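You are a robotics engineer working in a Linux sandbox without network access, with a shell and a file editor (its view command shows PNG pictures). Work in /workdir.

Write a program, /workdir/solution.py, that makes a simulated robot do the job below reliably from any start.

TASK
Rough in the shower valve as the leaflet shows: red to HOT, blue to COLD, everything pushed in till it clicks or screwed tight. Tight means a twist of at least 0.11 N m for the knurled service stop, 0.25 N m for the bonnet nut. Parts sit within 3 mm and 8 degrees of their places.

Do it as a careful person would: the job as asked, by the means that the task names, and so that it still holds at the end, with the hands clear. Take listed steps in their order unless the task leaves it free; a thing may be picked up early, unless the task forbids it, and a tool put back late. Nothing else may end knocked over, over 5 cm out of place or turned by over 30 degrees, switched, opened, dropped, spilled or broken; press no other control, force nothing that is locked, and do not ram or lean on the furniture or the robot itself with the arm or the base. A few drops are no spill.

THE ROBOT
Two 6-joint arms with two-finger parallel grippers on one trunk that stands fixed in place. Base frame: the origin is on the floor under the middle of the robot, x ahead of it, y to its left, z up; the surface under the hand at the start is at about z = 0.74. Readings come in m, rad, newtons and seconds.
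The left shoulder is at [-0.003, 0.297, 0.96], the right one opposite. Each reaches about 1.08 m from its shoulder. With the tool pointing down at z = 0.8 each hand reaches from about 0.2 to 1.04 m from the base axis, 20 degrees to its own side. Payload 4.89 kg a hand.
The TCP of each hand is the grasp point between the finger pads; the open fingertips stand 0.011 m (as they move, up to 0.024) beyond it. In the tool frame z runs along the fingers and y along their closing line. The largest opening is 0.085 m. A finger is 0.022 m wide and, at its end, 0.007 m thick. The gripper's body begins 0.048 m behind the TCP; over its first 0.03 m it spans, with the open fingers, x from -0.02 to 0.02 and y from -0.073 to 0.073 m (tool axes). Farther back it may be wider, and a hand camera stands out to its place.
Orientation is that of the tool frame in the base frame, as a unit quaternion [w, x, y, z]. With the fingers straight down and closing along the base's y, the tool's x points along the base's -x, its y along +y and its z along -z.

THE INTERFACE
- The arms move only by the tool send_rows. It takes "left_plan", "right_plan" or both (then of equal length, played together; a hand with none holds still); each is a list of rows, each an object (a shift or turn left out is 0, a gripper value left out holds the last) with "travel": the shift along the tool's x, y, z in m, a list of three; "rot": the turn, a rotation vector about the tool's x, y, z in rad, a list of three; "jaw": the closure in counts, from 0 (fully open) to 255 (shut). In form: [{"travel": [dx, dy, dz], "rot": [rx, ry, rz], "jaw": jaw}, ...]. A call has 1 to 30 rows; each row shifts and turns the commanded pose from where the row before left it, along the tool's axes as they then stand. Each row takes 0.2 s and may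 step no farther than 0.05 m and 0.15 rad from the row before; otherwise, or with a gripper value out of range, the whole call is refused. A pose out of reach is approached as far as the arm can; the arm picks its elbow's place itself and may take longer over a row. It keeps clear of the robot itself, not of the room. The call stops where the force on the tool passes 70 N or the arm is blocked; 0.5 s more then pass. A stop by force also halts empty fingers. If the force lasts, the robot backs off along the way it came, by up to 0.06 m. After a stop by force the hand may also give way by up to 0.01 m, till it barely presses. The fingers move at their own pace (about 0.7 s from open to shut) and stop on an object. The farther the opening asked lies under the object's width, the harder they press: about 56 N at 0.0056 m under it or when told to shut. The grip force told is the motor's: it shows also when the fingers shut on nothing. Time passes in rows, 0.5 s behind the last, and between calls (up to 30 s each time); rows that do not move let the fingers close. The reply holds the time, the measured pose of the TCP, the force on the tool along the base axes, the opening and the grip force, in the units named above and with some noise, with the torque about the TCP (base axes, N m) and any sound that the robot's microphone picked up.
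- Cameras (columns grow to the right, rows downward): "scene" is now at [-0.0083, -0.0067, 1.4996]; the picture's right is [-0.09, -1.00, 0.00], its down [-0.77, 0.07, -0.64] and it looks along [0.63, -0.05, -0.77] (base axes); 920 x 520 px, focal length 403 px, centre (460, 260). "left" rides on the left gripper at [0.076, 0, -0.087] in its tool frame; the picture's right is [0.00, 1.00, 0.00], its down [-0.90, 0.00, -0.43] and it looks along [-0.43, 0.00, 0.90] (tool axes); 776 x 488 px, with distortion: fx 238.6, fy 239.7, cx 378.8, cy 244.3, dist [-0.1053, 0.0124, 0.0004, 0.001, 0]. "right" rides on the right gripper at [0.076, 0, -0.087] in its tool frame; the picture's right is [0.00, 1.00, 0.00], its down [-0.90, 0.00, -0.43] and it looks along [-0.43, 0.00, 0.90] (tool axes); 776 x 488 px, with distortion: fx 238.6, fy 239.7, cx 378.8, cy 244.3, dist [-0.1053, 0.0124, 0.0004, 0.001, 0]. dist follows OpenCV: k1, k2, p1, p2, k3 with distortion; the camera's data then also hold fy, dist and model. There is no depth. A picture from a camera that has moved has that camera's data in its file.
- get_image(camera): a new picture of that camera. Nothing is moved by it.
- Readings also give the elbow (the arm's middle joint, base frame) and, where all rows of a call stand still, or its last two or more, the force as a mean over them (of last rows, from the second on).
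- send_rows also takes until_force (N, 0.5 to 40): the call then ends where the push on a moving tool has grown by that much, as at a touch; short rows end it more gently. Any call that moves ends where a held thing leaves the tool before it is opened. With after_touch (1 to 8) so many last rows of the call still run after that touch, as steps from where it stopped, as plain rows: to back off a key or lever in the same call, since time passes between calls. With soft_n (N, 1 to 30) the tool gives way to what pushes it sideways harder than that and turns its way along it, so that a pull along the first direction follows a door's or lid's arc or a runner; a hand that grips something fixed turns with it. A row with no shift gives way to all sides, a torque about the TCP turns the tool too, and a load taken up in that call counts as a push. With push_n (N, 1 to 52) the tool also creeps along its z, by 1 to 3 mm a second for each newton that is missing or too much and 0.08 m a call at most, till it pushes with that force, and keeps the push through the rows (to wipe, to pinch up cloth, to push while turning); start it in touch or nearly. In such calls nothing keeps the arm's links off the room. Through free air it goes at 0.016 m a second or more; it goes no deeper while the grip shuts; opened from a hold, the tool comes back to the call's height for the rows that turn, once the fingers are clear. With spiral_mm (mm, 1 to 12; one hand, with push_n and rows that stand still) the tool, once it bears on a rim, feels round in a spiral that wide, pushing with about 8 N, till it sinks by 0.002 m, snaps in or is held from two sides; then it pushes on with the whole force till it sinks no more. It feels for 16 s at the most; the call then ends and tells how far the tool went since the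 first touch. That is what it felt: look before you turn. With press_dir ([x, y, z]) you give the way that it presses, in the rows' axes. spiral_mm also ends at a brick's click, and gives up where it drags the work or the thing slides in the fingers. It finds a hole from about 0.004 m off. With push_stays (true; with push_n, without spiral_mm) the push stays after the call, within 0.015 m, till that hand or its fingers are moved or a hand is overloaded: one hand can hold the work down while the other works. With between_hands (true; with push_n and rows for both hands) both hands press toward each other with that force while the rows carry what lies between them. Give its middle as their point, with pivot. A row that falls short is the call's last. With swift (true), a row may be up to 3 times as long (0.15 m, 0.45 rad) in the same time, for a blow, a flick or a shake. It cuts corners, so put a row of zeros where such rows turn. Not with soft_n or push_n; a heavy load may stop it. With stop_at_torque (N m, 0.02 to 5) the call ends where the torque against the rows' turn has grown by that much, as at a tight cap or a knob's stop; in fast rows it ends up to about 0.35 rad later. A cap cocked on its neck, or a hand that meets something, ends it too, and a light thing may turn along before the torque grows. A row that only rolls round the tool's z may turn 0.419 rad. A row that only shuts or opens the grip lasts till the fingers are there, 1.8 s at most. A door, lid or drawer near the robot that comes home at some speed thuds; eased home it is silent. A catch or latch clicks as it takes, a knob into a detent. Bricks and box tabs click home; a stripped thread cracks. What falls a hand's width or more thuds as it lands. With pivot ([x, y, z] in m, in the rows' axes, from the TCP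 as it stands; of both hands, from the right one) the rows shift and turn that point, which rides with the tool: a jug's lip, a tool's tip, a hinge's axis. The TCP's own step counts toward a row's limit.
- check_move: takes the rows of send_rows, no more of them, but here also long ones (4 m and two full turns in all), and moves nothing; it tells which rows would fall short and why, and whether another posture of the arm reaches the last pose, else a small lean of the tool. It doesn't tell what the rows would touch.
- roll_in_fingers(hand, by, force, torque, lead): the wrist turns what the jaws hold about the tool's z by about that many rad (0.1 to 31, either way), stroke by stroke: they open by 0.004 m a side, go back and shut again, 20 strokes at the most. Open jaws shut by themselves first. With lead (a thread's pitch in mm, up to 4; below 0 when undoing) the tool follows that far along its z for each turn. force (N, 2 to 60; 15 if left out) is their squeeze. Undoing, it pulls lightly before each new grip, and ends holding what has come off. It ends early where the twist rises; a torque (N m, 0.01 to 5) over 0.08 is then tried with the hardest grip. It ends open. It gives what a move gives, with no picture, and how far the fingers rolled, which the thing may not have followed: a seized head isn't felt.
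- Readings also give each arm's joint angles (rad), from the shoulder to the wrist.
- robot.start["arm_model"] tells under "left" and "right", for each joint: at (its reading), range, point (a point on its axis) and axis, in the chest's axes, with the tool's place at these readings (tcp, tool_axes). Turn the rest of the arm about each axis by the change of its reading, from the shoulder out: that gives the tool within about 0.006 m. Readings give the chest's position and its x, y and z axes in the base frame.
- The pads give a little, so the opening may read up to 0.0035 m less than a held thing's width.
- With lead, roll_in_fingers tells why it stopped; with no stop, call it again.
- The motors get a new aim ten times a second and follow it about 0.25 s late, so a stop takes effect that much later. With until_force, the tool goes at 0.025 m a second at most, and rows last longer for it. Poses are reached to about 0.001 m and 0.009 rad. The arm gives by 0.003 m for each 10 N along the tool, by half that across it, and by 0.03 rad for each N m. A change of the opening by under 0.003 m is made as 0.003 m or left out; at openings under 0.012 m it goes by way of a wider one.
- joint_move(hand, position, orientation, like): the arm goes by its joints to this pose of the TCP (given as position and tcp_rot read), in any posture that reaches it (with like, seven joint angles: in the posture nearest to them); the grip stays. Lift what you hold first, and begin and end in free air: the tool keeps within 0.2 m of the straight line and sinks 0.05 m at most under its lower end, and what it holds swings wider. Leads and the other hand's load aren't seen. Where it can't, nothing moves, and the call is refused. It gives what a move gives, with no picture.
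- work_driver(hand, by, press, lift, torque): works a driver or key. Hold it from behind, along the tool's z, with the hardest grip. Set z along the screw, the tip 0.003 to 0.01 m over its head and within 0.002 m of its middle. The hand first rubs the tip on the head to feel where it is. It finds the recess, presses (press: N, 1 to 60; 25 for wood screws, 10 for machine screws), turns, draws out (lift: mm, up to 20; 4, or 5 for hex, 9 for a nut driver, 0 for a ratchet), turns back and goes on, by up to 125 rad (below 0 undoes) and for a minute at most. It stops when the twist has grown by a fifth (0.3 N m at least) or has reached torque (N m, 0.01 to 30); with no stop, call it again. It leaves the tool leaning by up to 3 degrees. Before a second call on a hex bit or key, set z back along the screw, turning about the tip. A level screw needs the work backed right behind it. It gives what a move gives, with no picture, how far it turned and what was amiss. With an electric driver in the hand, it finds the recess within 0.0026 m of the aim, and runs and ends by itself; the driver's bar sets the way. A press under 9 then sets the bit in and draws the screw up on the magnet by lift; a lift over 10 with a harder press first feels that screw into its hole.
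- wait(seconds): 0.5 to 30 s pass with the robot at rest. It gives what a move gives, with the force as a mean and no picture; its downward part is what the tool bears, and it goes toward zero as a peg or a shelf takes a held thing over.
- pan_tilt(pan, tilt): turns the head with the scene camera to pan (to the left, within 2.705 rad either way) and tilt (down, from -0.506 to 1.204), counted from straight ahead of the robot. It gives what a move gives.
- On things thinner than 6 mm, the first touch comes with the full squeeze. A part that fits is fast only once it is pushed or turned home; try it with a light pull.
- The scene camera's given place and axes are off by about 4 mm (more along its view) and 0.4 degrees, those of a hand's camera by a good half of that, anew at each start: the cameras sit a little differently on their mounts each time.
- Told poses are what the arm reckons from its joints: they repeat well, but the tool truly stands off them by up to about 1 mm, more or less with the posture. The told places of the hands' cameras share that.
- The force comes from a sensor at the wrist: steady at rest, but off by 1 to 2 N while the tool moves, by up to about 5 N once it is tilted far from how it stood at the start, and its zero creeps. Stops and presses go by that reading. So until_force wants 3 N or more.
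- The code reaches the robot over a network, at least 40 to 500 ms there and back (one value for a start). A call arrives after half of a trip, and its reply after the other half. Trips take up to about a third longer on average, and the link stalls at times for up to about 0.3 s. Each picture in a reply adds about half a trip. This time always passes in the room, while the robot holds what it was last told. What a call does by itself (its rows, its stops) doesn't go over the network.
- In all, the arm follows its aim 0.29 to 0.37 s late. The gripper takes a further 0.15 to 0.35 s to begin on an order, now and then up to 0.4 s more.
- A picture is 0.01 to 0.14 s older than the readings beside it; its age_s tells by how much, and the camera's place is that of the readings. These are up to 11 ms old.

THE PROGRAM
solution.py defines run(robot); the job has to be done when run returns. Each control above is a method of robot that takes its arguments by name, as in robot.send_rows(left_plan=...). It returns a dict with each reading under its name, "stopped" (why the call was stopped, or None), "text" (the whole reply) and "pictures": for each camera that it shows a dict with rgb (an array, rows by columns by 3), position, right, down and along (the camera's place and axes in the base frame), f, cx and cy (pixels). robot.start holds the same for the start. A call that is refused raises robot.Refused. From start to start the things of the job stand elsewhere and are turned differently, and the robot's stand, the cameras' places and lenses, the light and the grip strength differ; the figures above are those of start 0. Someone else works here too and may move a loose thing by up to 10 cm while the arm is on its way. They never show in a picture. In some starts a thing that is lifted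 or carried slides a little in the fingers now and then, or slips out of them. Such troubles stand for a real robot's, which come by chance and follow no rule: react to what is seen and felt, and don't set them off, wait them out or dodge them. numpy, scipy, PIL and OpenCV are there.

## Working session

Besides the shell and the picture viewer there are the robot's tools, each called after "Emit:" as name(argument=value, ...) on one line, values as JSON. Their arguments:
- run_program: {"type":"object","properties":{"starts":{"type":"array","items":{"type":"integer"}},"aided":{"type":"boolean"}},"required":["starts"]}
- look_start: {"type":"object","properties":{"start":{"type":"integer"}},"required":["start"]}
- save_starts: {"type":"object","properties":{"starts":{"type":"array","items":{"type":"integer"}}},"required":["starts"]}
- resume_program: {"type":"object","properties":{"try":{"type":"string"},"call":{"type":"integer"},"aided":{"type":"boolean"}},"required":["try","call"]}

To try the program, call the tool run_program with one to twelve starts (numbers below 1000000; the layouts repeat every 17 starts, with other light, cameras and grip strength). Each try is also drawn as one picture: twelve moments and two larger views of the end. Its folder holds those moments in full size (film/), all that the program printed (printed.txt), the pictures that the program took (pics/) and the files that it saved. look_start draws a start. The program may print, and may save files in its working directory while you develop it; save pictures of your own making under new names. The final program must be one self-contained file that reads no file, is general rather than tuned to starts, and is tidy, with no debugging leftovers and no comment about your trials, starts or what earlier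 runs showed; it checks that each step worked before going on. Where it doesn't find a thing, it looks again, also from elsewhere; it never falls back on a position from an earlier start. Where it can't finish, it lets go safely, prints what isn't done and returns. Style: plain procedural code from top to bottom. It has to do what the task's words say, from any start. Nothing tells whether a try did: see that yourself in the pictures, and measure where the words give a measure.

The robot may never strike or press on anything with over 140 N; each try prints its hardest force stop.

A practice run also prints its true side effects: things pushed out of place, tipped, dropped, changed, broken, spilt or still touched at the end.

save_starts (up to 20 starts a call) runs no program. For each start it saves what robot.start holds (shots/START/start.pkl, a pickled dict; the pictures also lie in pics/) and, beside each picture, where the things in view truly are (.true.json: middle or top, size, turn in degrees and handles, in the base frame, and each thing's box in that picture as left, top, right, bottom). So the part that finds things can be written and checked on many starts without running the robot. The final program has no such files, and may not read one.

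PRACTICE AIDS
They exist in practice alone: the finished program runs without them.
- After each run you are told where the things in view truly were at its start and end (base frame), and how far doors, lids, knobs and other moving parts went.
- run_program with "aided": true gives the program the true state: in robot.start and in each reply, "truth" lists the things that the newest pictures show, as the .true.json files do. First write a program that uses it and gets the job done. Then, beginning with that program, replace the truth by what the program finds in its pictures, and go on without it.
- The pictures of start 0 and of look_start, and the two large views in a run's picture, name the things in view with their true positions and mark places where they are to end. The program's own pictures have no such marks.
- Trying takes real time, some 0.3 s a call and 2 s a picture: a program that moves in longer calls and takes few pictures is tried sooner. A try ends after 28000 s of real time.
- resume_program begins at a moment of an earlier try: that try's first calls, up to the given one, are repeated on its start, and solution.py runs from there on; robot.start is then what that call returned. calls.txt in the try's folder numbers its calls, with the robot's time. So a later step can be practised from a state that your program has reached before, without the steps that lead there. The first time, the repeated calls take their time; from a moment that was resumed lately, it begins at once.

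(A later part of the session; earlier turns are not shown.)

```bash
cd /workdir && cat src/4_see.py
```

```text
# ---------------------------------------------------------------- pictures and the fitting of edges

def picture(camera):
    shown = call("get_image", camera=camera)["pictures"][camera]
    axes = np.column_stack([shown["right"], shown["down"], shown["along"]])
    return dict(camera=camera, rgb=shown["rgb"].astype(np.float32), told=pose(shown["position"], axes),
                focal=np.array([shown["f"], shown.get("fy", shown["f"])]), centre=np.array([shown["cx"], shown["cy"]]),
                dist=np.array(shown.get("dist", np.zeros(5)), float), gap=opening(camera) if camera in HANDS else 0)


def eye_of(pic):
    return pic["told"] @ now["mount"][pic["camera"]]


def project(pic, points, eye=None):
    p = placed(inverse(eye_of(pic) if eye is None else eye), points)
    x, y = np.moveaxis(p[..., :2] / np.maximum(p[..., 2:], 1e-3), -1, 0)
    k1, k2, p1, p2, k3 = pic["dist"]
    r2 = np.minimum(x * x + y * y, 5)
    radial = 1 + r2 * (k1 + r2 * (k2 + r2 * k3)) + 2 * p1 * np.clip(y, -3, 3) + 2 * p2 * np.clip(x, -3, 3)
    return np.stack([x * radial + p2 * r2, y * radial + p1 * r2], -1) * pic["focal"] + pic["centre"]


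def at_height(pic, pixels, height):
    """Where the rays through these pixels meet a level plane; very far off if they miss it."""
    plain = ((np.asarray(pixels, float) - pic["centre"]) / pic["focal"]).reshape(-1, 1, 2)
    xy = cv2.undistortPoints(plain, np.eye(3), pic["dist"])[:, 0]
    eye = eye_of(pic)
    rays = np.column_stack([xy, np.ones(len(xy))]) @ eye[:3, :3].T
    return eye[:3, 3] + rays * (height - eye[2, 3]) / np.minimum(rays[:, 2:], -1e-3)


def in_view(pic, pixels, margin=3, past_fingers=True):
    rows, columns = pic["rgb"].shape[:2]
    u, v = pixels[..., 0], pixels[..., 1]
    inside = (u > margin) & (u < columns - 1 - margin) & (v > margin) & (v < rows - 1 - margin)
    if past_fingers and pic["camera"] in HANDS:
        x, y = np.moveaxis((pixels - pic["centre"]) / pic["focal"], -1, 0)
        inside &= (y < 0.1) | (abs(x) > pic["gap"] / 280 + 0.05 + y) | ((abs(x) < pic["gap"] / 280 - 0.02) & (y < 0.6))
    return inside


def sample(image, pixels):
    return cv2.remap(image, pixels.astype(np.float32), None, cv2.INTER_LINEAR)


def tone(rgb):
    """Brightness, redness and yellowness, on which light and colour casts act as mere shifts."""
    r, g, b = np.moveaxis(np.log(np.asarray(rgb, np.float32) + 8), -1, 0)
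    return np.stack([(r + g + b) / 3, r - g, g - b], -1)


def outline(faces, eye, ground, step):
    """Points on a turned shape's visible edges, the directions across them and the paints on either side."""
    points, tangents = [], []
    for face in faces:
        origin, axis = face[:3], face[3:6]
        s0, r0, ds, dr = face[6:10]
        along = (eye - origin) @ axis
        aside = eye - origin - along * axis
        e1, e2 = unit(aside), np.cross(axis, unit(aside))
        if r0 + dr > 2 * MM:
            a = np.linspace(0, 2 * math.pi, int(2 * math.pi * (r0 + dr) / step), endpoint=False)[:, None]
            points.append(origin + (s0 + ds) * axis + (r0 + dr) * (np.cos(a) * e1 + np.sin(a) * e2))
            tangents.append(np.cos(a) * e2 - np.sin(a) * e1)
        cosine = (r0 + (along - s0) * dr / ds) / (np.linalg.norm(aside) + 1e-9)
        if abs(ds) > step and abs(cosine) < 1:
            k = np.arange(step / 2, abs(ds), step)[:, None] / abs(ds)
            for sine in np.array([1, -1]) * math.sqrt(1 - cosine ** 2):
                out = cosine * e1 + sine * e2
                points.append(origin + (s0 + k * ds) * axis + (r0 + k * dr) * out)
                tangents.append(0 * k + unit(ds * axis + dr * out))
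    points = np.vstack(points)
    sight = points - eye
    across = unit(np.cross(np.vstack(tangents), sight))
    (face_a, far_a), (face_b, far_b) = (cast(faces, eye, unit(sight + by * across)) for by in (-1e-4, 1e-4))
    keep = (face_a != face_b) & (abs(np.minimum(far_a, far_b) - np.linalg.norm(sight, axis=1)) < 4 * MM)
    paints = np.append(faces[:, 10], PAINT[ground]).astype(int)
    sides = [paints[cast(faces, eye, unit(sight + by * across)[keep])[0]] for by in (-7e-4, 7e-4)]
    return np.column_stack([points[keep], across[keep], *sides])


def rim(x0, x1, y0, y1, z, inner, outer):
    """Edge points, as outline gives them, round a level rectangle in millimetres."""
    rows = [(x, y, z, 0, way, 0) for y, way in ((y0, -1), (y1, 1)) for x in np.arange(x0 + 2, x1 - 1, 2)]
    rows += [(x, y, z, way, 0, 0) for x, way in ((x0, -1), (x1, 1)) for y in np.arange(y0 + 2, y1 - 1, 2)]
    return np.array([(*row, PAINT[inner], PAINT[outer]) for row in rows]) * (MM, MM, MM, 1, 1, 1, 1, 1)


def find_edges(pic, T, edges, reach, past_fingers=True):
    """Looks across each expected edge for its change of colour.

    Gives the model points that were found, their pixels, the edges' normals, and how many were looked for.
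    """
    weight = np.array([0.35, 1, 0.8])
    change = (TONE[edges[:, 7].astype(int)] - TONE[edges[:, 6].astype(int)]) * weight
    points = placed(T, edges[:, :3])
    pixels = project(pic, points)
    keep = in_view(pic, pixels, reach + 3, past_fingers) & ~hidden(pic, points, pixels) & change.any(1)
    edges, change, points, pixels = edges[keep], change[keep], points[keep], pixels[keep]
    if not len(edges):
        return points, pixels, pixels, 0
    across = edges[:, 3:6] @ T[:3, :3].T
    along = unit(project(pic, points + 1e-4 * unit(np.cross(across, points - eye_of(pic)[:3, 3]))) - pixels)
    normal = project(pic, points + 1e-4 * across) - pixels
    normal = unit(normal - along * (normal * along).sum(1, keepdims=True))
    offsets = np.arange(-reach - 2, reach + 2.1, 0.5)
    line = pixels[:, None] + offsets[:, None] * normal[:, None]
    colours = sum(sample(pic["rgb"], line + k * along[:, None]) for k in (-1, 0, 1)) / 3
    shade = (tone(colours) * weight * unit(change)[:, None]).sum(2)
    rise = (shade[:, 6:] - shade[:, :-6]) * (1 - 0.3 * (offsets[3:-3] / reach) ** 2)
    each, best = np.arange(len(edges)), rise[:, 1:-1].argmax(1) + 1
    around = best[:, None] + np.arange(-1, 7)
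    step = colours[each, best + 6] - colours[each, best]
    slope = np.maximum((np.diff(colours, axis=1)[each[:, None], around] * step[:, None]).sum(2), 0) ** 3 + 1e-9
    offset = (slope * (offsets[around] + 0.25)).sum(1) / slope.sum(1)
    found = rise[each, best] > np.maximum(0.04, 0.2 * np.linalg.norm(change, axis=1))
    return edges[found, :3], (pixels + offset[:, None] * normal)[found], normal[found], len(edges)


def fit_edges(pics, edges_from, model, spread, reaches, past_fingers=True):
    """Fits the numbers x of model(x) = (pose of the thing, change of the camera's mount) to the pictures.

    Each number is expected within its spread of zero. Gives model(x) and the share of edges that match.
    """
    def misses(x):
        T, mount = model(x * spread)
        return np.concatenate([((project(pic, placed(T, points), eye_of(pic) @ mount) - pixels) * normals).sum(1)
                               for pic, (points, pixels, normals, _) in zip(pics, found)])

    x = np.zeros(len(spread))
    for reach in reaches:
        T, mount = model(x * spread)
        moved = [dict(pic, told=eye_of(pic) @ mount @ inverse(now["mount"][pic["camera"]])) for pic in pics]
        found = [find_edges(pic, T, edges_from((inverse(T) @ eye_of(pic))[:3, 3]), reach, past_fingers) for pic in moved]
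        slopes = np.array([misses(x + 0.01 * change) - misses(x) for change in np.eye(len(x))]) / 0.01
        for _ in range(8):
            miss = misses(x)
            weighted = slopes / (1 + (4 * miss / reach) ** 2)
            x = x - np.linalg.solve(weighted @ slopes.T + 4 * np.eye(len(x)), weighted @ miss + 4 * x)
    return *model(x * spread), (abs(misses(x)) < 1).sum() / max(30, sum(count for *_, count in found))


def fit_valve(pics, V):
    """The valve's pose and the change of the camera's mount that explain several views of it."""
    faces = valve_faces()
    flat = np.vstack([rim(37.5, 82.5, 36, 56, 18.4, "red", "board"), rim(-82.5, -37.5, 36, 56, 18.4, "blue", "board")])

    def edges_from(eye):
        return np.vstack([outline(faces, eye, "board", 1.5 * MM), flat[cast(faces, eye, unit(flat[:, :3] - eye))[0] < 0]])

    def model(x):
        return V @ pose(x[:3], turn(x[3] * Z)), pose(x[4:7], turn(x[7:]))

    spread = np.array([0.02, 0.02, 0.0015, 0.1] + [0.003] * 3 + [0.004] * 3)
    return fit_edges(pics, edges_from, model, spread, (9, 6, 4, 3, 2))


def fit_leaflet(pics, L):
    """The leaflet's exact pose, from the edges near its foot."""
    edges = rim(-210, 210, -80, 0, 0, "print", "bench")
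    edges = edges[edges[:, 4] >= 0]
    leaning = pose(axes=turn(-math.atan(1 / LEAFLET_LEAN) * X))
    T, _, share = fit_edges(pics, lambda eye: edges, lambda x: (L @ pose((*x[:2], 0), turn(x[2] * Z)) @ leaning, np.eye(4)),
                            np.array([0.02, 0.02, 0.1]), (20, 14, 9, 6, 4, 3))
    return T @ inverse(leaning), share


# ---------------------------------------------------------------- finding things by their colours

def work_area(pic):
    """A mask of where the picture shows the part of the bench that matters."""
    rows, columns = pic["rgb"].shape[:2]
    pixels = np.stack(np.meshgrid(np.arange(1.5, columns, 4), np.arange(1.5, rows, 4)), -1)
    ground = at_height(pic, pixels, BENCH).reshape(*pixels.shape[:2], 3)
    V = now["valve"].get(pic["camera"])
    if V is None:
        area = (ground[..., 0] > 0.25) & (np.hypot(ground[..., 0], ground[..., 1]) < 1.15)
    else:
        area = (abs(placed(inverse(V), ground) - (0, -0.09, 0)) < (0.6, 0.39, 1)).all(-1)
    return cv2.resize((area & in_view(pic, pixels)).astype(np.uint8), (columns, rows)) > 0


def expected(pic, parts):
    """The paint (0 for the bench) and the distance that each pixel should show of the valve, the leaflet and these parts."""
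    paints, far = np.zeros(pic["rgb"].shape[:2], np.uint8), np.full(pic["rgb"].shape[:2], 9000, np.float32)
    if "leaflet" in now["things"]:
        pixels = project(pic, placed(*now["things"]["leaflet"]))
        pixels = pixels[in_view(pic, pixels, -40, False)]
        if len(pixels):
            cv2.fillConvexPoly(paints, cv2.convexHull(pixels.astype(np.int32)), PAINT["print"])
    shapes = [(part["pose"], part["skin"], part["coat"]) for part in parts]
    if now["valve"]:
        shapes.append((now["valve"][pic["camera"]], now["valve skin"], now["valve coat"]))
    for T, points, coat in shapes:
        pixels = project(pic, placed(T, points))
        shown = in_view(pic, pixels, 0, False)
        # Whole millimetres of distance, with the paint in the decimals, so that the nearest point's paint wins.
        code = np.round(np.linalg.norm(placed(T, points) - eye_of(pic)[:3, 3], axis=1) / MM) + coat / 32
        np.minimum.at(far, tuple(np.round(pixels[shown]).astype(int).T[::-1]), code[shown])
    far = cv2.dilate(cv2.erode(far, np.ones((9, 9))), np.ones((7, 7)))
    return np.where(far < 9000, far % 1 * 32, paints).astype(int), far * MM


def hidden(pic, points, pixels):
    if "far" not in pic:
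        return np.zeros(pixels.shape[:-1], bool)
    u, v = np.moveaxis(np.clip(pixels, 0, np.array(pic["far"].shape[::-1]) - 1).astype(int), -1, 0)
    return pic["far"][v, u] < np.linalg.norm(points - eye_of(pic)[:3, 3], axis=-1) - 6 * MM


def against_bench(pic, mask):
    """The picture's tones less those of the bench round about."""
    tones = tone(pic["rgb"])
    small, known = tones[::4, ::4], mask[::4, ::4]
    usual = np.median(small[known] if known.any() else small[0], axis=0)
    bench = usual
    for _ in range(3):
        weight = known * np.exp(-0.5 * (((small - bench) / (0.45, 0.08, 0.1)) ** 2).sum(-1))
        bench = ((cv2.GaussianBlur(small * weight[..., None], (0, 0), 9) + 0.01 * usual)
                 / (cv2.GaussianBlur(weight, (0, 0), 9) + 0.01)[..., None])
    return tones - cv2.resize(bench, tones.shape[1::-1]).astype(np.float32)


def evidence(pic, paint):
    """How much each pixel looks like a paint, from 0 to 1."""
    if "tones" not in pic:
        pic["open"] = work_area(pic) & (expected(pic, [part for part in now["parts"] if part["on_valve"]])[0] == 0)
        pic["tones"] = cv2.GaussianBlur(against_bench(pic, pic["open"]), (0, 0), 0.6)
    if paint in pic:
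        return pic[paint]
    _, red, yellow, least, most, darkest, brightest = PAINTS[paint]
    light, r, y = np.moveaxis(pic["tones"], -1, 0)
    size = math.hypot(red, yellow)
    strength, aside = (r * red + y * yellow) / size, abs(r * yellow - y * red) / size
    margins = [(strength - least) / (0.05 + 0.3 * abs(least)), (most - strength) / 0.15,
               (light - darkest) / 0.2, (brightest - light) / 0.2]
    if least >= 0:
        margins.append((0.07 + 0.25 * strength - aside) / 0.08)
    pic[paint] = np.clip(0.5 + np.min(margins, axis=0), 0, 1)
    return pic[paint]


def match_patches(pics, patches, frame, half, pitch, headings):
    """Finds a thing from level rectangles (paint, z, x0, x1, y0, y1, weight) that should show or lack a paint.

    It is sought within half (x, y) of the frame's origin. Gives its score, at most 1, and its pose.
    """
    def lattice(half):
        return np.stack(np.meshgrid(*[pitch * np.arange(-int(h / pitch), int(h / pitch) + 1) for h in half], 0), -1)[:, :, 0]

    reach = max(math.hypot(max(map(abs, patch[2:4])), max(map(abs, patch[4:6]))) for patch in patches) * MM
    ground, around = lattice(np.add(half, reach)), lattice((reach, reach))
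    layers = {}
    for paint, z in {patch[:2] for patch in patches}:
        total, seen = 0, 0.02
        for pic in pics:
            pixels = project(pic, placed(frame, ground + z * MM * Z))
            total = total + in_view(pic, pixels) * sample(evidence(pic, paint), pixels)
            seen = seen + in_view(pic, pixels)
        layers[paint, z] = (total / seen).astype(np.float32)
    best = -1, None
    for heading in headings:
        x, y, _ = np.moveaxis(around @ turn(heading * Z) / MM, -1, 0)
        kernels = dict.fromkeys(layers, 0)
        for paint, z, x0, x1, y0, y1, weight in patches:
            cover = np.clip(0.5 + np.min([x - x0, x1 - x, y - y0, y1 - y], axis=0) * MM / pitch, 0, 1)
            kernels[paint, z] = kernels[paint, z] + weight * cover / cover.sum()
        score = sum(cv2.filter2D(layers[key], -1, kernels[key]) for key in layers)
        score = score / sum(max(0, patch[-1]) for patch in patches) - (abs(ground[..., :2]) > half).any(-1)
        if score.max() > best[0]:
            best = score.max(), frame @ pose(ground.reshape(-1, 3)[score.argmax()], turn(heading * Z))
    return best


def spot_valve(pics, near=None):
    patches = [("red", 18, 38, 82, 36, 56, 1), ("blue", 18, -82, -38, 36, 56, 1), ("board", 18, -110, 110, 57, 70, 0.5),
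               ("brass", 45, -96, 96, -10, 10, 1), ("brass", 45, -10, 10, -50, 50, 0.5),
               ("board", 18, -110, 110, 90, 105, -0.5), ("brass", 18, -110, 110, 58, 100, -1)]
    if near is None:
        return match_patches(pics, patches, pose((0.65, 0, BENCH)), (0.4, 0.75), 6 * MM, np.arange(0, 360, 6) * DEG)
    return match_patches(pics, patches, near, (0.05, 0.05), 2 * MM, np.arange(-12, 13, 1.5) * DEG)


def spot_leaflet(pics, V):
    """The leaflet leans back behind the valve; its frame lies under the middle of its lower edge."""
    patches = []
    for z, inner, outer in ((-22, -2, 0), (14, 1, -0.5), (60, 1, -0.5), (150, 1, -0.5), (250, 1, -0.5), (290, -1, 0)):
        y = -LEAFLET_LEAN * z
        patches += [("steel", z, x0, x1, y - 5, y + 5, weight)
                    for x0, x1, weight in ((-205, 205, inner), (-250, -220, outer), (220, 250, outer))]
    return match_patches(pics, patches, V @ pose((0, -0.25, 0)), (0.25, 0.14), 5 * MM, np.arange(-30, 31, 2) * DEG)


def spot_block(pics, V):
    patches = [("pine", 20, -44, 44, -21, 21, 2), ("pine", 20, -58, 58, -35, 35, -1.5), ("dark", 20, -44, 44, -21, 21, -1),
               ("dark", 20, -25, -19, -3, 3, 0.5), ("dark", 20, 19, 25, -3, 3, 0.5), ("board", 20, -44, 44, -21, 21, -0.3)]
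    return match_patches(pics, patches, V @ pose((0, -0.06, 0)), (0.45, 0.22), 3 * MM, np.arange(0, 180, 7.5) * DEG)


def discounted(pic, known, paints):
    """A copy of the picture with evidence for these paints, which says little where a known thing has a like paint."""
    shown, far = expected(pic, known)
    area, hues = work_area(pic), unit(TONE[:, 1:])
    layers = {}
    for paint in paints:
        alike = hues @ hues[PAINT[paint]] > 0.72
        alike[[PAINT["bench"], PAINT["board"], PAINT["print"]]] = False, False, True
        layers[paint] = np.minimum(evidence(pic, paint), np.where(alike[shown], UNTOLD, area)).astype(np.float32)
    ground = np.maximum(evidence(pic, "bench"), shown > 0).astype(np.float32)
    return dict(pic, layers=layers, far=far, ground=ground)


def colour_scores(pics, part, centres, axes):
    """For many middles and axes of the part: how well each of its paints shows there and not beside, at most 1."""
    total = weights = 0
    for pic in pics:
        sight = unit(eye_of(pic)[:3, 3] - centres)
        cosine = np.clip((sight * axes).sum(1), -1, 1)
        aside = unit(sight - cosine[:, None] * axes)
        aspect = np.round(np.arccos(cosine) / ASPECT).astype(int)
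        points = centres[:, None, None] + part["spots"][aspect] @ np.stack([aside, np.cross(axes, aside), axes], 1)[:, None]
        pixels = project(pic, points)
        behind, inside = hidden(pic, points, pixels), in_view(pic, pixels)
        for k, paint in enumerate(part["paints"]):
            values = np.where(behind[:, k], UNTOLD, sample(pic["layers"][paint], pixels[:, k]))
            on, beside = np.split(np.where(inside[:, k], values, np.repeat((0, 0.8), 48)), 2, axis=1)
            fit = on.mean(1) - 0.8 * np.maximum(beside - UNTOLD, 0).mean(1) / (1 - UNTOLD)
            weight = part["weights"][aspect, k]
            unseen = np.maximum(0, 0.7 * part["weights"][:, k].mean() - weight)
            total = total + weight * np.log(0.1 + 0.9 * np.maximum(fit, 0)) + unseen * math.log(0.15)
            weights = weights + weight + unseen
    return np.exp(total / weights)


def best_match(pics, part, centres, axes, shifts, swings):
    """Improves on guesses of the part's middle and axis, varying them in the given directions; gives (score, pose)."""
    chance = np.random.default_rng(0)
    for spread in 0.7 ** np.arange(2 + sum(shifts) + sum(swings)):
        best = np.argsort(-colour_scores(pics, part, centres, axes))[:4 + 4 * len(pics)].repeat(10)
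        noise = spread * chance.normal(size=(2, len(best), 3)) * (np.arange(len(best)) % 10 > 0)[:, None]
        centres = centres[best] + noise[0] * shifts * 0.4 * part["radius"]
        axes = unit(axes[best] + noise[1] * swings * min(0.4, 1.5 * part["radius"] / part["length"]))
    scores = colour_scores(pics, part, centres, axes)
    centre, axis = centres[scores.argmax()], axes[scores.argmax()]
    return scores.max(), pose(centre - axis * part["length"] / 2, axes_along(axis, Z if abs(axis[2]) < 0.7 else Y))


def sightings(pic, part, anyhow=False):
    """Each place where the picture may show the part, resting in its usual way or anyhow, as (score, pose)."""
    blobs = cv2.morphologyEx((pic["layers"][part["own"]] > 0.5).astype(np.uint8), cv2.MORPH_CLOSE, np.ones((5, 5)))
    _, _, stats, pixels = cv2.connectedComponentsWithStats(blobs)
    way, size = part["ways"][0], math.hypot(part["length"], 2 * part["radius"])
    places = at_height(pic, pixels, middle(part, resting(part, (0, 0), 0, way))[2])
    scale = pic["focal"][0] / ((places - eye_of(pic)[:3, 3]) @ eye_of(pic)[:3, 2])
    share = stats[:, 4] / scale ** 2 / (2 * part["length"] * part["radius"])
    swings = np.array((1, 1, 1) if anyhow else (0, 0, 0) if way else (1, 1, 0))
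    noise = np.random.default_rng(0).normal(size=(2, 40 + 30 * sum(swings) ** 2, 3))
    found = []
    for k in [k for k in np.argsort(abs(np.log(share / 0.8))) if k and 0.12 < share[k] < 4 and stats[k, 4] > 25][:9]:
        around = cv2.getRectSubPix(pic["ground"], (int(2 * size * scale[k]) + 1,) * 2, tuple(pixels[k]))
        if around.mean() > 0.1:
            score, T = best_match([pic], part, places[k] + noise[0] * (1, 1, 0) * 0.5 * part["radius"],
                                  unit(noise[1] * swings + 1e-3 * way * Z), (1, 1, 0), swings)
            found.append((score * min(1.0, 0.5 + 2.5 * around.mean()), T))
    return [(score, T) for score, T in found if score > FAINT]


def loose_parts():
    held = [holding[0] for holding in now["held"].values() if holding]
    return [part for part in now["parts"] if not part["on_valve"] and not any(part is other for other in held)]


def apart(part, A, B):
    return np.linalg.norm(middle(part, A) - middle(part, B))


def known_besides(part):
    return [other for other in now["parts"] if other is not part and other["score"] > SURE]


def note_parts(pic):
    """Brings the places of the loose parts up to date; the surest claim on a place wins."""
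    parts = [part for part in loose_parts() if not part["tumbled"]]
    fixed = [part for part in now["parts"] if part["on_valve"] or (part["tumbled"] and part["pose"] is not None)]
    pic = discounted(pic, fixed, {paint for part in parts for paint in part["paints"]})
    claims = []
    for part in parts:
        twins = [other["pose"] for other in parts
                 if other is not part and other["own"] == part["own"] and other["kind"] == part["kind"]]
        for score, T in sightings(pic, part):
            if all(twin is None or apart(part, T, twin) > 0.015 for twin in twins):
                claims.append((score, part, T, True))
        if part["pose"] is not None:
            pixels = project(pic, placed(part["pose"], part["skin"]))
            shown = sample(pic["open"].astype(np.float32), pixels[None]).mean() > 0.9
            near = np.linalg.norm((eye_of(pic) - part["pose"])[:2, 3]) < 0.16
            claims.append((part["score"] * (0.7 if shown and near else 1), part, part["pose"], False))
    for part in parts:
        part["pose"], part["score"] = None, 0
    taken = np.zeros((1, 3))
    for score, part, T, fresh in sorted(claims, key=lambda claim: -claim[0]):
        if score > FAINT and part["pose"] is None:
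            points = placed(T, part["skin"])
            on_bench = cKDTree(taken[:, :2]).query(points[:, :2], distance_upper_bound=0.01)[0] < 2 * MM
            in_picture = cKDTree(project(pic, taken)).query(project(pic, points), distance_upper_bound=9)[0] < 3
            if on_bench.mean() < 0.3 and not (fresh and in_picture.mean() > 0.6):
                part["pose"], part["score"] = T, score
                taken = np.vstack([taken, points])


def fit_part(pics, part, model, spread, reaches, past_fingers=True):
    T, _, share = fit_edges(pics, lambda eye: outline(part["faces"], eye, "bench", MM), lambda x: (model(x), np.eye(4)),
                            np.array(spread), reaches, past_fingers)
    return T, share


def matching_edges(pic, part, T, slack=0.4 * MM):
    return fit_part([pic], part, lambda x: shifted(T, x), [slack] * 3, (3, 2))[1]


def turn_to_marks(pics, part, T):
    """Rolls an upright cartridge's pose till x points from its red mark to the blue one. None if they don't show."""
    if part["kind"] != "cartridge" or lies(T):
        return T
    angles = np.arange(360) * DEG
    points = np.array([[r * level(angle) + 41 * Z for angle in angles] for r in (13.5, 14.5, 15.5)]) * MM
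    votes = np.zeros(360)
    for pic in pics:
        eye = (inverse(T) @ eye_of(pic))[:3, 3]
        sight = (points - eye).reshape(-1, 3)
        pixels = project(pic, placed(T, points))
        shown = cast(part["faces"], eye, unit(sight))[1] > np.linalg.norm(sight, axis=1) - MM
        for paint, offset in (("blue", 0), ("red", 180)):
            vote = (sample(evidence(pic, paint), pixels) - 0.15) * shown.reshape(3, 360) * in_view(pic, pixels)
            votes += np.roll(vote.mean(0), offset) / len(pics)
    window = np.clip((24 - abs(np.arange(-24, 25))) / 12, 0, 1)
    votes = np.convolve(np.tile(votes, 3), window, "same")[360:720]
    return rolled(T, angles[votes.argmax()]) if votes.max() > 6 else None


def measure_resting(pics, part):
    """The exact pose of a part on the bench in one hand's pictures; None if it isn't where it is thought to be."""
    T = shifted(resting(part, middle(part, part["pose"]), heading_of(part["pose"][:3, 2]) if lies(part["pose"]) else 0,
                        round(part["pose"][2, 2])), (now["valve"][pics[0]["camera"]][2, 3] - BENCH) * Z)
    centre = pose(middle(part, T))

    def model(x):
        return centre @ pose((x[0], x[1], 0), turn(x[2] * Z * lies(T))) @ inverse(centre) @ T

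    found, _ = fit_part(pics, part, model, (0.01, 0.01, 0.4), (8, 5, 3, 2))
    if matching_edges(pics[-1], part, found) < 0.4:
        return None
    return turn_to_marks(pics, part, found)


def measure_anyhow(pics, part, place):
    """The pose of a part that lies or leans anyhow near a place, from views from several sides; None if it isn't there."""
    pics = [discounted(pic, known_besides(part), part["paints"]) for pic in pics]
    steps = np.arange(-0.07, 0.071, 0.005)
    points = np.stack(np.meshgrid(place[0] + steps, place[1] + steps, BENCH + np.arange(0.008, 0.13, 0.005)), -1)
    points = points.reshape(len(steps), -1, 3)
    votes = sum(sample(cv2.GaussianBlur(pic["layers"][part["own"]], (0, 0), 3), project(pic, points)) for pic in pics)
    chance = np.random.default_rng(0)
    likely = points.reshape(-1, 3)[np.argsort(-votes.ravel())[:int(part["length"] * part["radius"] ** 2 / 3e-8)]]
    score, T = best_match(pics, part, chance.choice(likely, 2000), unit(chance.normal(size=(2000, 3))), (1, 1, 1), (1, 1, 1))
    centre = pose(Z * part["length"] / 2)
    found, share = fit_part(pics, part, lambda x: T @ centre @ pose(x[:3], turn((*x[3:], 0))) @ inverse(centre),
                            [0.004] * 3 + [0.2] * 2, (6, 4, 3, 2))
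    axis = found[:3, 2] * ((1, 1, 0) if lies(found) else Z)
    if np.linalg.norm(axis) > math.cos(4 * DEG):
        found = pose(middle(part, found), axes_along(axis, found[:3, 1])) @ inverse(centre)
    now["last fit"] = score, share
    return turn_to_marks(pics, part, found) if score > FAINT and score + share > 1 else None


def measure_held(hand):
    """The held part's pose in the tool's frame, where it may have slid or swung, and the share of edges that match."""
    part, grip = now["held"][hand]
    pics, W = [picture(hand)], tool(hand)
    pads = pose(Z * (finger_reach(opening(hand)) - 6) * MM)
    T, share = max((fit_part(pics, part, lambda x: W @ pads @ pose(x[:3], turn(x[3] * Y)) @ inverse(pads) @ grip,
                             (0.0015, 0.0003, 0.0015, 0.07), reaches, past_fingers=False)
                    for reaches in ((20, 14, 10, 6, 4, 3, 2), (10, 6, 4, 3, 2))), key=lambda found: found[1])
    return inverse(W) @ T, share


def shows_at(pic, part, T):
    """How much of the part's own paint shows where it should at T on the valve; None if that place is hidden."""
    eye = eye_of(pic)
    points = placed(T, part["skin"])
    rays, pixels = unit(points - eye[:3, 3]), project(pic, points)
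    face, distance = cast(part["faces"], (inverse(T) @ eye)[:3, 3], rays @ T[:3, :3])
    shown = in_view(pic, pixels) & (face >= 0) & (part["faces"][face, 10] == PAINT[part["own"]])
    fitted = [(other["faces"], other["pose"]) for other in now["parts"] if other["on_valve"] and other is not part]
    for faces, at in fitted + [(valve_faces(), now["valve"][pic["camera"]])]:
        shown &= cast(faces, (inverse(at) @ eye)[:3, 3], rays @ at[:3, :3])[1] > distance
    return sample(evidence(pic, part["own"]), pixels[None, shown]).mean() if shown.mean() > 0.1 else None
```

```bash
cd /workdir && cat src/5_grasp.py
```

```text
# ---------------------------------------------------------------- choosing grips

def backed(T, by):
    return shifted(T, -by * MM * T[:3, 2])


def pinches(part, T):
    """Ways to hold a resting part, as (cost, place on its axis, tool axes, sideways shift of the pads)."""
    tilts = np.array([0, 15, -15, 30, -30, 45, -45, 55, -55]) * DEG
    axis, found = T[:3, 2], []
    across = level(heading_of(axis) + 90 * DEG)
    for roll in range(0, 360, 10 if lies(T) else 15):
        closing = turn(roll * DEG * axis) @ across
        down = closing * closing[2] - Z
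        if abs(closing[2]) < (0.55 if part["tumbled"] else 0.2):
            found += [(0.3 * rank + 3.5 * abs(closing[2]), along * MM, axes_along(turn(tilt * closing) @ down, closing), 0)
                      for (rank, along), tilt in itertools.product(enumerate(part["grips"]), tilts)]
    if part["length"] < 0.05 and abs(axis[2]) < 0.55:
        found += [(0.6 + 0.03 * abs(shift), part["length"] / 2, axes_along(turn(tilt * axis) @ (axis * axis[2] - Z), way * axis), shift)
                  for way, tilt, shift in itertools.product((1, -1), tilts[:5], (0, 7, -7))]
    return found


def grips(hand, part, T):
    """The pinches that this hand has room for, best first: its pose, the part's pose in it, and the openings."""
    tree = surroundings(hand, part)
    floor = T[2, 3] + part["bare"] * MM * T[2, 2] if T[2, 2] > 0.7 else now["valve"][hand][2, 3] + 2 * MM
    found = []
    for (cost, along, axes, shift), most in itertools.product(pinches(part, T), (10, 5) if part["tumbled"] else (10,)):
        point, down = placed(T, along * Z), -axes[2]
        below = min(most, (point[2] - floor) / MM - (part["width"] / 2 + 11) * abs(down[1]) * (floor < BENCH + 0.01))
        side = shift or np.sign(down[0]) * max(0, 11 - below / (2 * abs(down[0]) + 1e-6))
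        depth = (below - 11 * abs(down[0]) + side * down[0]) / down[2]
        tips = pose(point - axes @ (side, 0, -depth) * MM, axes)
        x, y, z = placed(inverse(tips) @ T, part["skin"]).T / MM
        surely, width = (2 * abs(y[(abs(x) < 11 + margin) & (z < margin)]).max(initial=0) - 0.5 for margin in (-2, 1.5))
        W = backed(tips, finger_reach(width))
        for spare in (13, 7) if below > 2 and max(8, width - 1) < surely < 70 else ():
            poses = [W, backed(W, 25), backed(W, HOVER), shifted(W, 0.02 * Z), shifted(W, 0.04 * Z)]
            awkward = strain(hand, poses, width + spare, tree, 2 * MM)
            if awkward < math.inf:
                cost += awkward + lean_of(W) ** 2 + 0.1 * (13 - spare) + 0.2 * max(0, 5 - below) + 0.02 * (10 - most)
                found.append(dict(cost=cost, hand=hand, tool=W, grip=inverse(W) @ T, shut=width, open=width + spare))
                break
    return sorted(found, key=lambda plan: plan["cost"])


def homes(hand, part):
    """The part's poses on the valve; all but the cartridge may be rolled about their axis."""
    rolls = [0] if part["kind"] == "cartridge" else range(0, 360, 15)
    return [rolled(now["valve"][hand] @ part["home"], roll * DEG) for roll in rolls]


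def transfer(hand, tree, choices, goals, approach):
    """Of the grips to choose from, the cheapest that brings the part along approach into one of the goals, or None."""
    best, least, known = None, math.inf, {}
    for plan in choices:
        for goal in goals if plan["cost"] < least else ():
            end = goal @ inverse(plan["grip"])
            cost = plan["cost"] + lean_of(end) ** 2
            if lean_of(end) < 62 * DEG and cost < least:
                key = (round(plan["open"]), *np.round(end, 3).flat)
                if key not in known:
                    known[key] = strain(hand, [end, shifted(end, approach), backed(end, 50)], plan["open"], tree, 1.5 * MM)
                if cost + known[key] < least:
                    least = cost + known[key]
                    best = dict(plan, cost=least, goal=goal)
    return best


def plan_home(hand, part, choices):
    goals = homes(hand, part)
    plan = transfer(hand, surroundings(hand, part), choices, goals, goals[0][:3, 2] * (part["free"] + 12) * MM)
    return plan and dict(plan, home=True)


def cheapest(plans, favoured):
    return min(filter(None, plans), key=lambda plan: plan["cost"] + 0.4 * (plan["hand"] != favoured), default=None)


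def free_spots(hand, part):
    """Places on the bench with room for the part and the fingers, away from its edge and the other parts' lanes."""
    V = now["valve"][hand]
    tree = surroundings(hand, part)
    lanes = cKDTree(np.vstack([lane(hand, other) for other in now["parts"] if not other["done"]]))
    lattice = np.array([(x, y, 0.01) for x in np.arange(-0.32, 0.33, 0.02) for y in np.arange(-0.19, 0.14, 0.02)])
    spots = placed(V, lattice)
    size = math.hypot(part["length"] / 2, part["radius"])
    room = np.minimum(tree.query(spots)[0], lanes.query(spots)[0] + 0.02) - size
    reach = np.linalg.norm((spots - now["arm"]["base"] * (1, SIDE[hand], 1))[:, :2], axis=1)
    chosen = []
    for k in np.argsort(abs(reach - 0.65) + 2 * np.maximum(lattice[:, 1], 0) - 8 * np.minimum(room, 0.04)):
        if room[k] > 0.015 and all(np.linalg.norm(spots[k] - spot) > 0.09 for spot in chosen):
            chosen.append(spots[k])
    return chosen[:5]


def lane(hand, part):
    """Points of the space that the part sweeps on its last way home."""
    return np.vstack([placed(now["valve"][hand] @ part["home"], part["skin"] + gap * MM * Z)
                      for gap in (0, part["free"] / 2 + 6, part["free"] + 12)])


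def set_downs(hand, part, choices, way):
    """Plans that set the part down in one way of resting on a free spot, best first."""
    tree, plans = surroundings(hand, part), []
    for (rank, spot), heading, choice in itertools.product(enumerate(free_spots(hand, part)), range(0, 360, 60), choices):
        goal = shifted(resting(part, spot, heading * DEG, way), (now["valve"][hand][2, 3] - BENCH) * Z)
        rolls = range(0, 360, 360 if way else 15 if abs(choice["grip"][1, 2]) > 0.7 else 180)
        goals = [rolled(goal, roll * DEG - heading_of(choice["grip"][1])) for roll in rolls]
        plan = transfer(hand, tree, [choice], goals, 0.03 * Z)
        if plan:
            plans.append(dict(plan, home=False, cost=plan["cost"] + 0.15 * rank + 2 * part["ways"].index(way)))
    return sorted(plans, key=lambda plan: plan["cost"])


def best_of_each(plans, sort):
    return list({tuple(np.round(sort(plan), 1)): plan for plan in reversed(plans)}.values())


def plan_set_down(hand, part, choices):
    """A plan to set the part down, if possible in its usual way and so that it can be taken home from there."""
    for way in part["ways"]:
        plans = set_downs(hand, part, best_of_each(choices, lambda plan: plan["grip"][:3, 2]), way)
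        distinct = sorted(best_of_each(plans, lambda plan: plan["goal"][:2, 2:].flat), key=lambda plan: plan["cost"])
        for plan in distinct[:8 if way == part["ways"][0] == 0 else 0]:
            onward = plan_home(hand, part, grips(hand, part, plan["goal"]))
            if onward and onward["cost"] < 1.8:
                return plan
        if plans:
            return plans[0]
    return None


def plan_direct(part, favoured):
    if part["kind"] == "cartridge" and lies(part["pose"]):
        return None
    return cheapest([plan_home(hand, part, grips(hand, part, part["pose"])) for hand in HANDS], favoured)


def plan_aside(part, favoured):
    choices = {hand: grips(hand, part, part["pose"]) for hand in HANDS}
    return cheapest([plan_set_down(hand, part, choices[hand]) for hand in HANDS if choices[hand]], favoured)


def can_be_gripped(part):
    return any(grips(hand, part, part["pose"]) for hand in HANDS)


def supposing(part, T, test, *arguments):
    """What the test would give if the part were at T, or gone if T is None."""
    actual, part["pose"] = part["pose"], T
    result = test(*arguments)
    part["pose"] = actual
    return result


def hindrance(part, hand):
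    """A loose part that is in this one's way, or that this one would shut in; None if there is none."""
    home = now["valve"][hand] @ part["home"]
    last_way = cKDTree(lane(hand, part)[:, :2])
    others = [other for other in loose_parts() if other is not part and other["pose"] is not None]
    gaps = [last_way.query(placed(other["pose"], other["skin"])[:, :2])[0].min() for other in others]
    for other, gap in zip(others, gaps):
        if gap < 5 * MM or (gap < 0.06 and not supposing(part, home, can_be_gripped, other) and can_be_gripped(other)):
            return other
    if plan_direct(part, hand) is None:
        for other, gap in zip(others, gaps):
            near = gap < 0.07 or np.linalg.norm(middle(other, other["pose"]) - middle(part, part["pose"])) < 0.1
            if near and supposing(other, None, plan_direct, part, hand) and can_be_gripped(other):
                return other
    return None
```

```bash
cd /workdir && cat src/6_work.py
```

```text
# ---------------------------------------------------------------- looking round

def begin(robot):
    now.update(robot=robot, readings=robot.start, snaps=0, held=dict.fromkeys(HANDS), things={}, valve={},
               mount=dict.fromkeys(("scene", *HANDS), np.eye(4)), parts=[new_part(*step) for step in STEPS])
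    now["valve skin"], now["valve coat"] = valve_skin()
    now["aim"] = {hand: tool(hand) for hand in HANDS}
    now["parked arm"] = {}
    learn_arm(robot.start)
    for hand in HANDS:
        corners = np.vstack([arm_at(hand, joints_for(hand, parking(hand)))[1], parking(hand)[:3, 3]])
        now["parked arm"][hand] = np.vstack([np.linspace(a, b, 5) for a, b in zip(corners, corners[1:])])
        up = shifted(tool(hand), Z * max(0, parking(hand)[2, 3] - tool(hand)[2, 3]))
        move(hand, [up] + swing(hand, up, parking(hand)))
        set_fingers(hand, 40)


def find_valve():
    """The head finds the valve roughly; a hand confirms it from above the leaflet's height and finds the leaflet."""
    for pan in (None, 0.0, 0.6, -0.6):
        now["valve"] = {}
        if pan is not None:
            call("pan_tilt", pan=pan, tilt=0.9)
        scene = picture("scene")
        score, V = spot_valve([scene])
        now["valve"] = dict.fromkeys(now["mount"], V)
        for x, hand, way in itertools.product((0, -0.15, 0.15) if score > 0.3 else (), HANDS, (-1, 1)):
            above = pose(placed(V, (x, 0.02, 0.32)), pointing_down(heading_of(way * V[:3, 0])))
            if posture(hand, above) is not None:
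                travel(hand, above)
                pic = picture(hand)
                sure, closer = spot_valve([pic], V)
                seen, leaflet = max((spot_leaflet([either], V) for either in (scene, pic)), key=lambda match: match[0])
                if sure > 0.45 and seen > SURE:
                    now["valve"] = dict.fromkeys(now["mount"], closer)
                    now["things"]["leaflet"] = leaflet, leaflet_skin(12)
                    return
        for hand in HANDS:
            park(hand)
    raise RuntimeError("the valve and its leaflet were not found")


def views_round(hand, target, distance):
    pics = []
    for view in varied_views(hand, target, distance, 4):
        travel(hand, view)
        pics.append(picture(hand))
    return pics


def measure_valve(hand):
    """Measures the valve as this arm reckons places, and with it how the hand's camera sits."""
    V = now["valve"][hand]
    for distance in (0.17, 0.21):
        pics = views_round(hand, placed(V, 0.04 * Z), distance)
        if not pics:
            return
        found, mount, share = fit_valve(pics, spot_valve(pics, V)[1])
        if share > 0.6:
            now["valve"][hand], now["mount"][hand] = found, mount
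            return
    raise RuntimeError("the %s camera could not measure the valve" % hand)


def working_hand():
    return max(HANDS, key=lambda hand: np.linalg.norm(tool(hand)[:3, 3] - parking(hand)[:3, 3]))


def viewer(target, distance):
    """The hand that sees a place best, and its pose for that; (None, None) if neither can."""
    views = [(view[0] + 0.5 * (hand != working_hand()), hand, view[1])
             for hand in HANDS for view in [best_view(hand, target, distance)] if view]
    return min(views, key=lambda view: view[0], default=(0, None, None))[1:]


def look_at(target, distance):
    """Takes a picture of a place, if a hand can see it, and notes the parts in it."""
    hand, view = viewer(target, distance)
    if hand is None:
        return None
    travel(hand, view)
    pic = picture(hand)
    note_parts(pic)
    return pic


def examine(part, place):
    """Looks at a place from several sides, and tells whether the part is there in any pose."""
    hand, _ = viewer(place, 0.17)
    pics = hand and views_round(hand, place, 0.17)
    T = measure_anyhow(pics, part, place) if pics else None
    if T is not None:
        part.update(pose=T, score=1, last_seen=middle(part, T))
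    return T is not None


def search(part):
    """Looks for a part where it was last, then all over the bench; tells whether it was found."""
    V = now["valve"]["left"]
    part.update(pose=None, score=0, tumbled=True)
    last = part.get("last_seen", V[:3, 3])
    if "last_seen" in part and examine(part, last):
        return True
    places = placed(V, [(x, y, 0) for x in np.linspace(-0.4, 0.4, 5) for y in (-0.2, 0.1)])
    places = [last * (1, 1, 0) + BENCH * Z] + sorted(places, key=lambda place: np.linalg.norm(place - last))
    hints, tried = [], [last]
    for place in places:
        pic = look_at(place, 0.26)
        if pic:
            hints += sightings(discounted(pic, known_besides(part), part["paints"]), part, anyhow=True)
        for score, T in sorted(hints, key=lambda hint: -hint[0]):
            worth_it = score > SURE + 0.1 or (place is places[-1] and len(tried) < 8)
            if worth_it and np.linalg.norm((tried - middle(part, T))[:, :2], axis=1).min() > 0.04:
                tried.append(middle(part, T))
                if examine(part, middle(part, T)):
                    return True
    return False


def survey():
    """Looks over the whole bench for the parts and for what else stands there."""
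    places = [(-0.33, -0.15), (-0.33, 0.11), (-0.11, 0.13), (-0.11, -0.13),
              (0.11, -0.13), (0.11, 0.13), (0.33, 0.11), (0.33, -0.15)]
    V = now["valve"]["left"]
    pics = [pic for x, y in places for pic in [look_at(placed(V, (x, y, 0)), 0.27)] if pic]
    score, block = spot_block(pics, V)
    if score > 0.3:
        now["things"]["block"] = block, slab(92, 46, 20, 3)
    leaflet, share = fit_leaflet(pics, now["things"]["leaflet"][0])
    if share > 0.4:
        now["things"]["leaflet"] = leaflet, leaflet_skin(1)
    for part in sorted(now["parts"], key=lambda part: -part["radius"]):
        if part["score"] < SURE:
            search(part)


# ---------------------------------------------------------------- handling a part

def look_closely(part):
    """Measures a loose part from near by, after looking for it if need be; gives pictures that can serve again."""
    for _ in range(3):
        if part["pose"] is None:
            break
        part["last_seen"] = middle(part, part["pose"])
        pic = None if part["tumbled"] else look_at(part["last_seen"], 0.16)
        if pic is None or part["pose"] is None:
            break
        if np.linalg.norm(middle(part, part["pose"]) - part["last_seen"]) < 0.03:
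            part["pose"] = measure_resting([pic], part)
            if part["pose"] is not None:
                return [pic]
    if not search(part):
        raise RuntimeError("it is nowhere to be seen")
    return []


def let_go(hand, width):
    now["held"][hand] = None
    set_fingers(hand, width)
    move(hand, [backed(now["aim"][hand], 50)], 0.012)


def still_held(hand, plan):
    if abs(opening(hand) - plan["shut"]) > 2.5:
        raise RuntimeError("it is not in the fingers as it should be")


def last_look(hand, part, pics):
    """The part's pose once more, from just above; it may have been moved meanwhile."""
    pic = picture(hand)
    if part["tumbled"]:
        matching = matching_edges(discounted(pic, known_besides(part), []), part, part["pose"], MM)
        T = part["pose"] if matching > 0.25 else None
    else:
        T = measure_resting([earlier for earlier in pics if earlier["camera"] == hand] + [pic], part)
    if T is None or apart(part, T, part["pose"]) > 4 * MM:
        note_parts(pic)
        raise RuntimeError("it is no longer where it was")
    return T


def pick_up(part, plan, pics):
    hand = plan["hand"]
    set_fingers(hand, plan["open"])
    travel(hand, backed(plan["tool"], HOVER))
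    T = last_look(hand, part, pics)
    W = T @ inverse(plan["grip"])
    move(hand, [backed(W, HOVER - 15)])
    settle(hand, backed(W, HOVER - 15), Z * HOVER * MM)
    if not move(hand, [W], 4 * MM, until_force=7):
        if np.linalg.norm(tool(hand)[:3, 3] - W[:3, 3]) > 2.5 * MM:
            let_go(hand, plan["open"])
            raise RuntimeError("the fingers met something on their way down")
        move(hand, [shifted(tool(hand), MM * Z)])
    set_fingers(hand, 0)
    if abs(opening(hand) - plan["shut"]) > 2.5:
        let_go(hand, plan["open"])
        raise RuntimeError("the fingers missed it")
    grip = inverse(tool(hand)) @ T
    now["held"][hand] = part, shifted(plan["grip"], (grip - plan["grip"])[:3, 3] * (1, 0, 1))
    from_home = (inverse(now["valve"][hand] @ part["home"]) @ T)[:3, 3] / MM
    if math.hypot(*from_home[:2]) < 6 and from_home[2] < part["free"]:
        move(hand, [shifted(now["aim"][hand], (part["free"] + 5 - from_home[2]) * MM * T[:3, 2])], 3 * MM)
    move(hand, [shifted(now["aim"][hand], 0.03 * Z)], 0.01)
    still_held(hand, plan)


def set_down(part, plan):
    hand = plan["hand"]
    W = plan["goal"] @ inverse(now["held"][hand][1])
    travel(hand, shifted(W, 0.03 * Z))
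    move(hand, [shifted(W, -2 * MM * Z)], 2 * MM, until_force=4)
    still_held(hand, plan)
    part.update(pose=plan["goal"], score=1, tumbled=round(plan["goal"][2, 2]) != part["ways"][0])
    let_go(hand, plan["open"])


def gap_to(hand, grip, home):
    """How many millimetres a part that sits so in the tool still has to go."""
    return (tool(hand) @ grip - home)[:3, 3] @ home[:3, 2] / MM


def short_of(home, grip, gap):
    """The tool's pose when the part is gap millimetres from home."""
    return shifted(home, gap * MM * home[:3, 2]) @ inverse(grip)


def push(hand, grip, home, idle, newtons, snaps):
    """Pushes toward home bit by bit: till one more snap is heard, the force is reached or the part slides.

    Then it eases off. Gives the greatest force.
    """
    out, most = home[:3, 2], 0
    for _ in range(40):
        load = (force(hand) - idle) @ out
        most = max(most, load)
        give = np.linalg.norm((tool(hand) - now["aim"][hand])[:3, 3])
        if load > newtons or give > 0.025 or gap_to(hand, grip, home) < -3 or (now["snaps"] > snaps and load > 8):
            break
        if not move(hand, [shifted(now["aim"][hand], -np.clip((newtons - load) / 7, 1.5, 5) * MM * out)], 2 * MM):
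            break
    ease = ((force(hand) - idle) @ out - 4) / max(1, (force(hand) - idle) @ out)
    if ease > 0.3:
        move(hand, [shifted(now["aim"][hand], ease * ((tool(hand) - now["aim"][hand])[:3, 3] @ out) * out)], 4 * MM)
    return most


def line_up(part, plan):
    """Brings the held part before its place and checks how it sits in the fingers; gives the plan that then holds."""
    hand = plan["hand"]
    for _ in range(3):
        grip = now["held"][hand][1]
        before = short_of(plan["goal"], grip, part["free"] + 12)
        if not np.allclose(before, now["aim"][hand]):
            travel(hand, before)
        still_held(hand, plan)
        seen, share = measure_held(hand)
        slide = inverse(grip) @ seen
        if np.linalg.norm(slide[:3, 3]) < 2.4 * MM and slide[2, 2] > math.cos(5 * DEG) and (share > 0.38 or part["troubles"]):
            return plan
        now["held"][hand] = part, seen
        plan = share > 0.68 and plan_home(hand, part, [dict(plan, grip=seen, cost=0)])
        if not plan:
            break
    raise RuntimeError("it has slid in the fingers")


def feel_in(part, plan):
    """Feels the lined-up part in and pushes a push fit as far as the grip allows; tells whether it is past every rim."""
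    hand, home, grip = plan["hand"], plan["goal"], now["held"][plan["hand"]][1]
    move(hand, [short_of(home, grip, part["free"] + 5)], 4 * MM)
    settle(hand, short_of(home, grip, part["free"] + 5), grip[:3, 3])
    idle, snaps = force(hand), now["snaps"]
    move(hand, [short_of(home, grip, -1)], 2 * MM, until_force=5)
    still_held(hand, plan)
    if gap_to(hand, grip, home) > part["entered"]:
        call("send_rows", **{hand + "_plan": [{}] * 3}, push_n=12, spiral_mm=5,
             press_dir=(-home[:3, 2] @ tool(hand)[:3, :3]).tolist())
        now["aim"][hand] = tool(hand)
        still_held(hand, plan)
    if gap_to(hand, grip, home) < part["entered"] and not part["twist"]:
        push(hand, grip, home, idle, 46, snaps)
    part["snapped"] = now["snaps"] > snaps and gap_to(hand, grip, home) < 4
    return gap_to(hand, grip, home) < min(part["entered"], 24)


def put_on(part, plan):
    """Puts the held part in its place; a push fit that doesn't click is drawn out and tried once more."""
    hand = plan["hand"]
    for last_try in (False, True):
        plan = line_up(part, plan)
        if feel_in(part, plan) and (part["snapped"] or part["twist"] or part["kind"] == "cartridge" or last_try):
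            part.update(on_valve=True, pose=plan["goal"], score=1)
            let_go(hand, plan["open"])
            return
        move(hand, [short_of(plan["goal"], now["held"][hand][1], part["free"] + 12)], 4 * MM)
    raise RuntimeError("it would not go in")


def reach_for(part, grips_on_it, width, clear):
    """Takes an empty hand to clear millimetres before a part on the valve; gives the hand, its grip and the home."""
    hand = working_hand()
    choices = [dict(cost=0, grip=grip, open=width) for grip in grips_on_it]
    plan = cheapest([transfer(h, surroundings(h, part), [dict(choice, hand=h) for choice in choices], homes(h, part),
                              part["pose"][:3, 2] * clear * MM) for h in HANDS], hand)
    if plan is None:
        raise RuntimeError("no hand can get at it on the valve")
    hand, before = plan["hand"], short_of(plan["goal"], plan["grip"], clear)
    set_fingers(hand, width)
    travel(hand, before)
    settle(hand, before)
    return hand, plan["grip"], plan["goal"]


def press_end(part, newtons):
    """Presses on the part's far end with the fingertips; gives how many millimetres it then is from home."""
    tip, top = finger_reach(part["straddle"]), part["top"]
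    if lies(part["pose"]):
        touches = [pose(np.array([way * 11, 0, tip - 6]) * MM, turn(tilt * DEG * Y) @ axes_along(-way * X, -Z)) @ pose(-top * MM * Z)
                   for way in (1, -1) for tilt in ((0, 20, -20) if part["kind"] == "riser" else (0,))]
    else:
        touches = [pose((tip + top) * MM * Z, axes_along(-Z, level(roll * DEG))) for roll in range(0, 360, 90)]
    clear = min(part["free"], part["entered"] + 6) + 6
    hand, grip, home = reach_for(part, touches, part["straddle"], clear)
    idle = force(hand)
    move(hand, [short_of(home, grip, -3)], 2.5 * MM, until_force=5)
    push(hand, grip, home, idle, newtons, math.inf)
    gap = gap_to(hand, grip, home)
    move(hand, [short_of(home, grip, clear)], 0.01)
    return gap


def screw_down(part):
    """Turns a part that sits on its thread till it is tight; tells whether the twist rose as asked."""
    grip = pose((finger_reach(part["width"]) + part["bare"]) * MM * Z, axes_along(-Z, Y))
    hand, grip, home = reach_for(part, [grip], part["width"] + 13, 30)
    tight = False
    if move(hand, [short_of(home, grip, 5)], 4 * MM, until_force=7):
        for _ in range(3):
            reply = call("roll_in_fingers", hand=hand, by=24, force=20, torque=part["twist"], lead=1.5)
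            now["aim"][hand] = tool(hand)
            tight = "torque asked for" in reply["text"]
            if tight or gap_to(hand, grip, home) < -1.5:
                break
    let_go(hand, part["width"] + 13)
    return tight


def is_there(part):
    """Whether a look from above shows the part on the valve."""
    pic = look_at(middle(part, part["pose"]), 0.2)
    seen = pic and shows_at(pic, part, now["valve"][pic["camera"]] @ part["home"])
    return seen is None or seen > 0.35


def lose(part, place):
    part.update(on_valve=False, tumbled=True, pose=None, score=0, last_seen=place)


def make_fast(part):
    """Screws or presses a part that has been put on, and checks that it is home; if not, it counts as loose again."""
    for _ in range(2 * is_there(part)):
        if part["twist"] and not screw_down(part):
            continue
        if part["snapped"] or abs(press_end(part, 5 if part["twist"] else 52)) < 2.2:
            part["done"] = True
            return
    lose(part, middle(part, part["pose"]))
    raise RuntimeError("it is not home")


def advance(part):
    """Does the next thing that brings a loose part nearer to its place."""
    pics = look_closely(part)
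    moving = hindrance(part, working_hand()) or part
    if moving is not part:
        pics = look_closely(moving)
    plan = (moving is part and plan_direct(part, working_hand())) or plan_aside(moving, working_hand())
    if not plan:
        raise RuntimeError("there is no room to grip the " + moving["name"])
    pick_up(moving, plan, pics)
    if plan["home"]:
        put_on(moving, plan)
    else:
        set_down(moving, plan)


def empty_hands():
    """Notes a part that has left the fingers as lost; one that is still held is set down."""
    for hand in HANDS:
        if now["held"][hand] is None:
            continue
        part, grip = now["held"][hand]
        width = opening(hand)
        plan = width > 5 and plan_set_down(hand, part, [dict(cost=0, hand=hand, grip=grip, shut=width, open=width + 10)])
        if plan:
            set_down(part, plan)
            continue
        if width > 5:
            move(hand, [shifted(tool(hand), (BENCH - tool(hand)[2, 3]) * Z)], 4 * MM, until_force=4)
        lose(part, middle(part, tool(hand) @ grip) * (1, 1, 0) + (BENCH + 0.02) * Z)
        let_go(hand, width + 10 * (width > 5))
        set_fingers(hand, 40)


def do_step(part):
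    for _ in range(16):
        try:
            empty_hands()
            if part["on_valve"]:
                make_fast(part)
                return
            advance(part)
        except (RuntimeError, now["robot"].Refused) as trouble:
            print("%s: %s" % (part["name"], trouble))
            part["troubles"] += 1
            if part["troubles"] > 7:
                break
    raise RuntimeError("the %s could not be fitted" % part["name"])


def run(robot):
    try:
        begin(robot)
        find_valve()
        for hand in HANDS:
            measure_valve(hand)
        survey()
        for part in now["parts"]:
            do_step(part)
    except (RuntimeError, robot.Refused) as trouble:
        print("Stopped:", trouble)
    try:
        empty_hands()
        for hand in HANDS:
            park(hand)
    except (RuntimeError, robot.Refused) as trouble:
        print("The hands could not be put away:", trouble)
    undone = [part["name"] for part in now["parts"] if not part["done"]]
    print("Not done: " + ", ".join(undone) if undone else "The valve is roughed in.")
```

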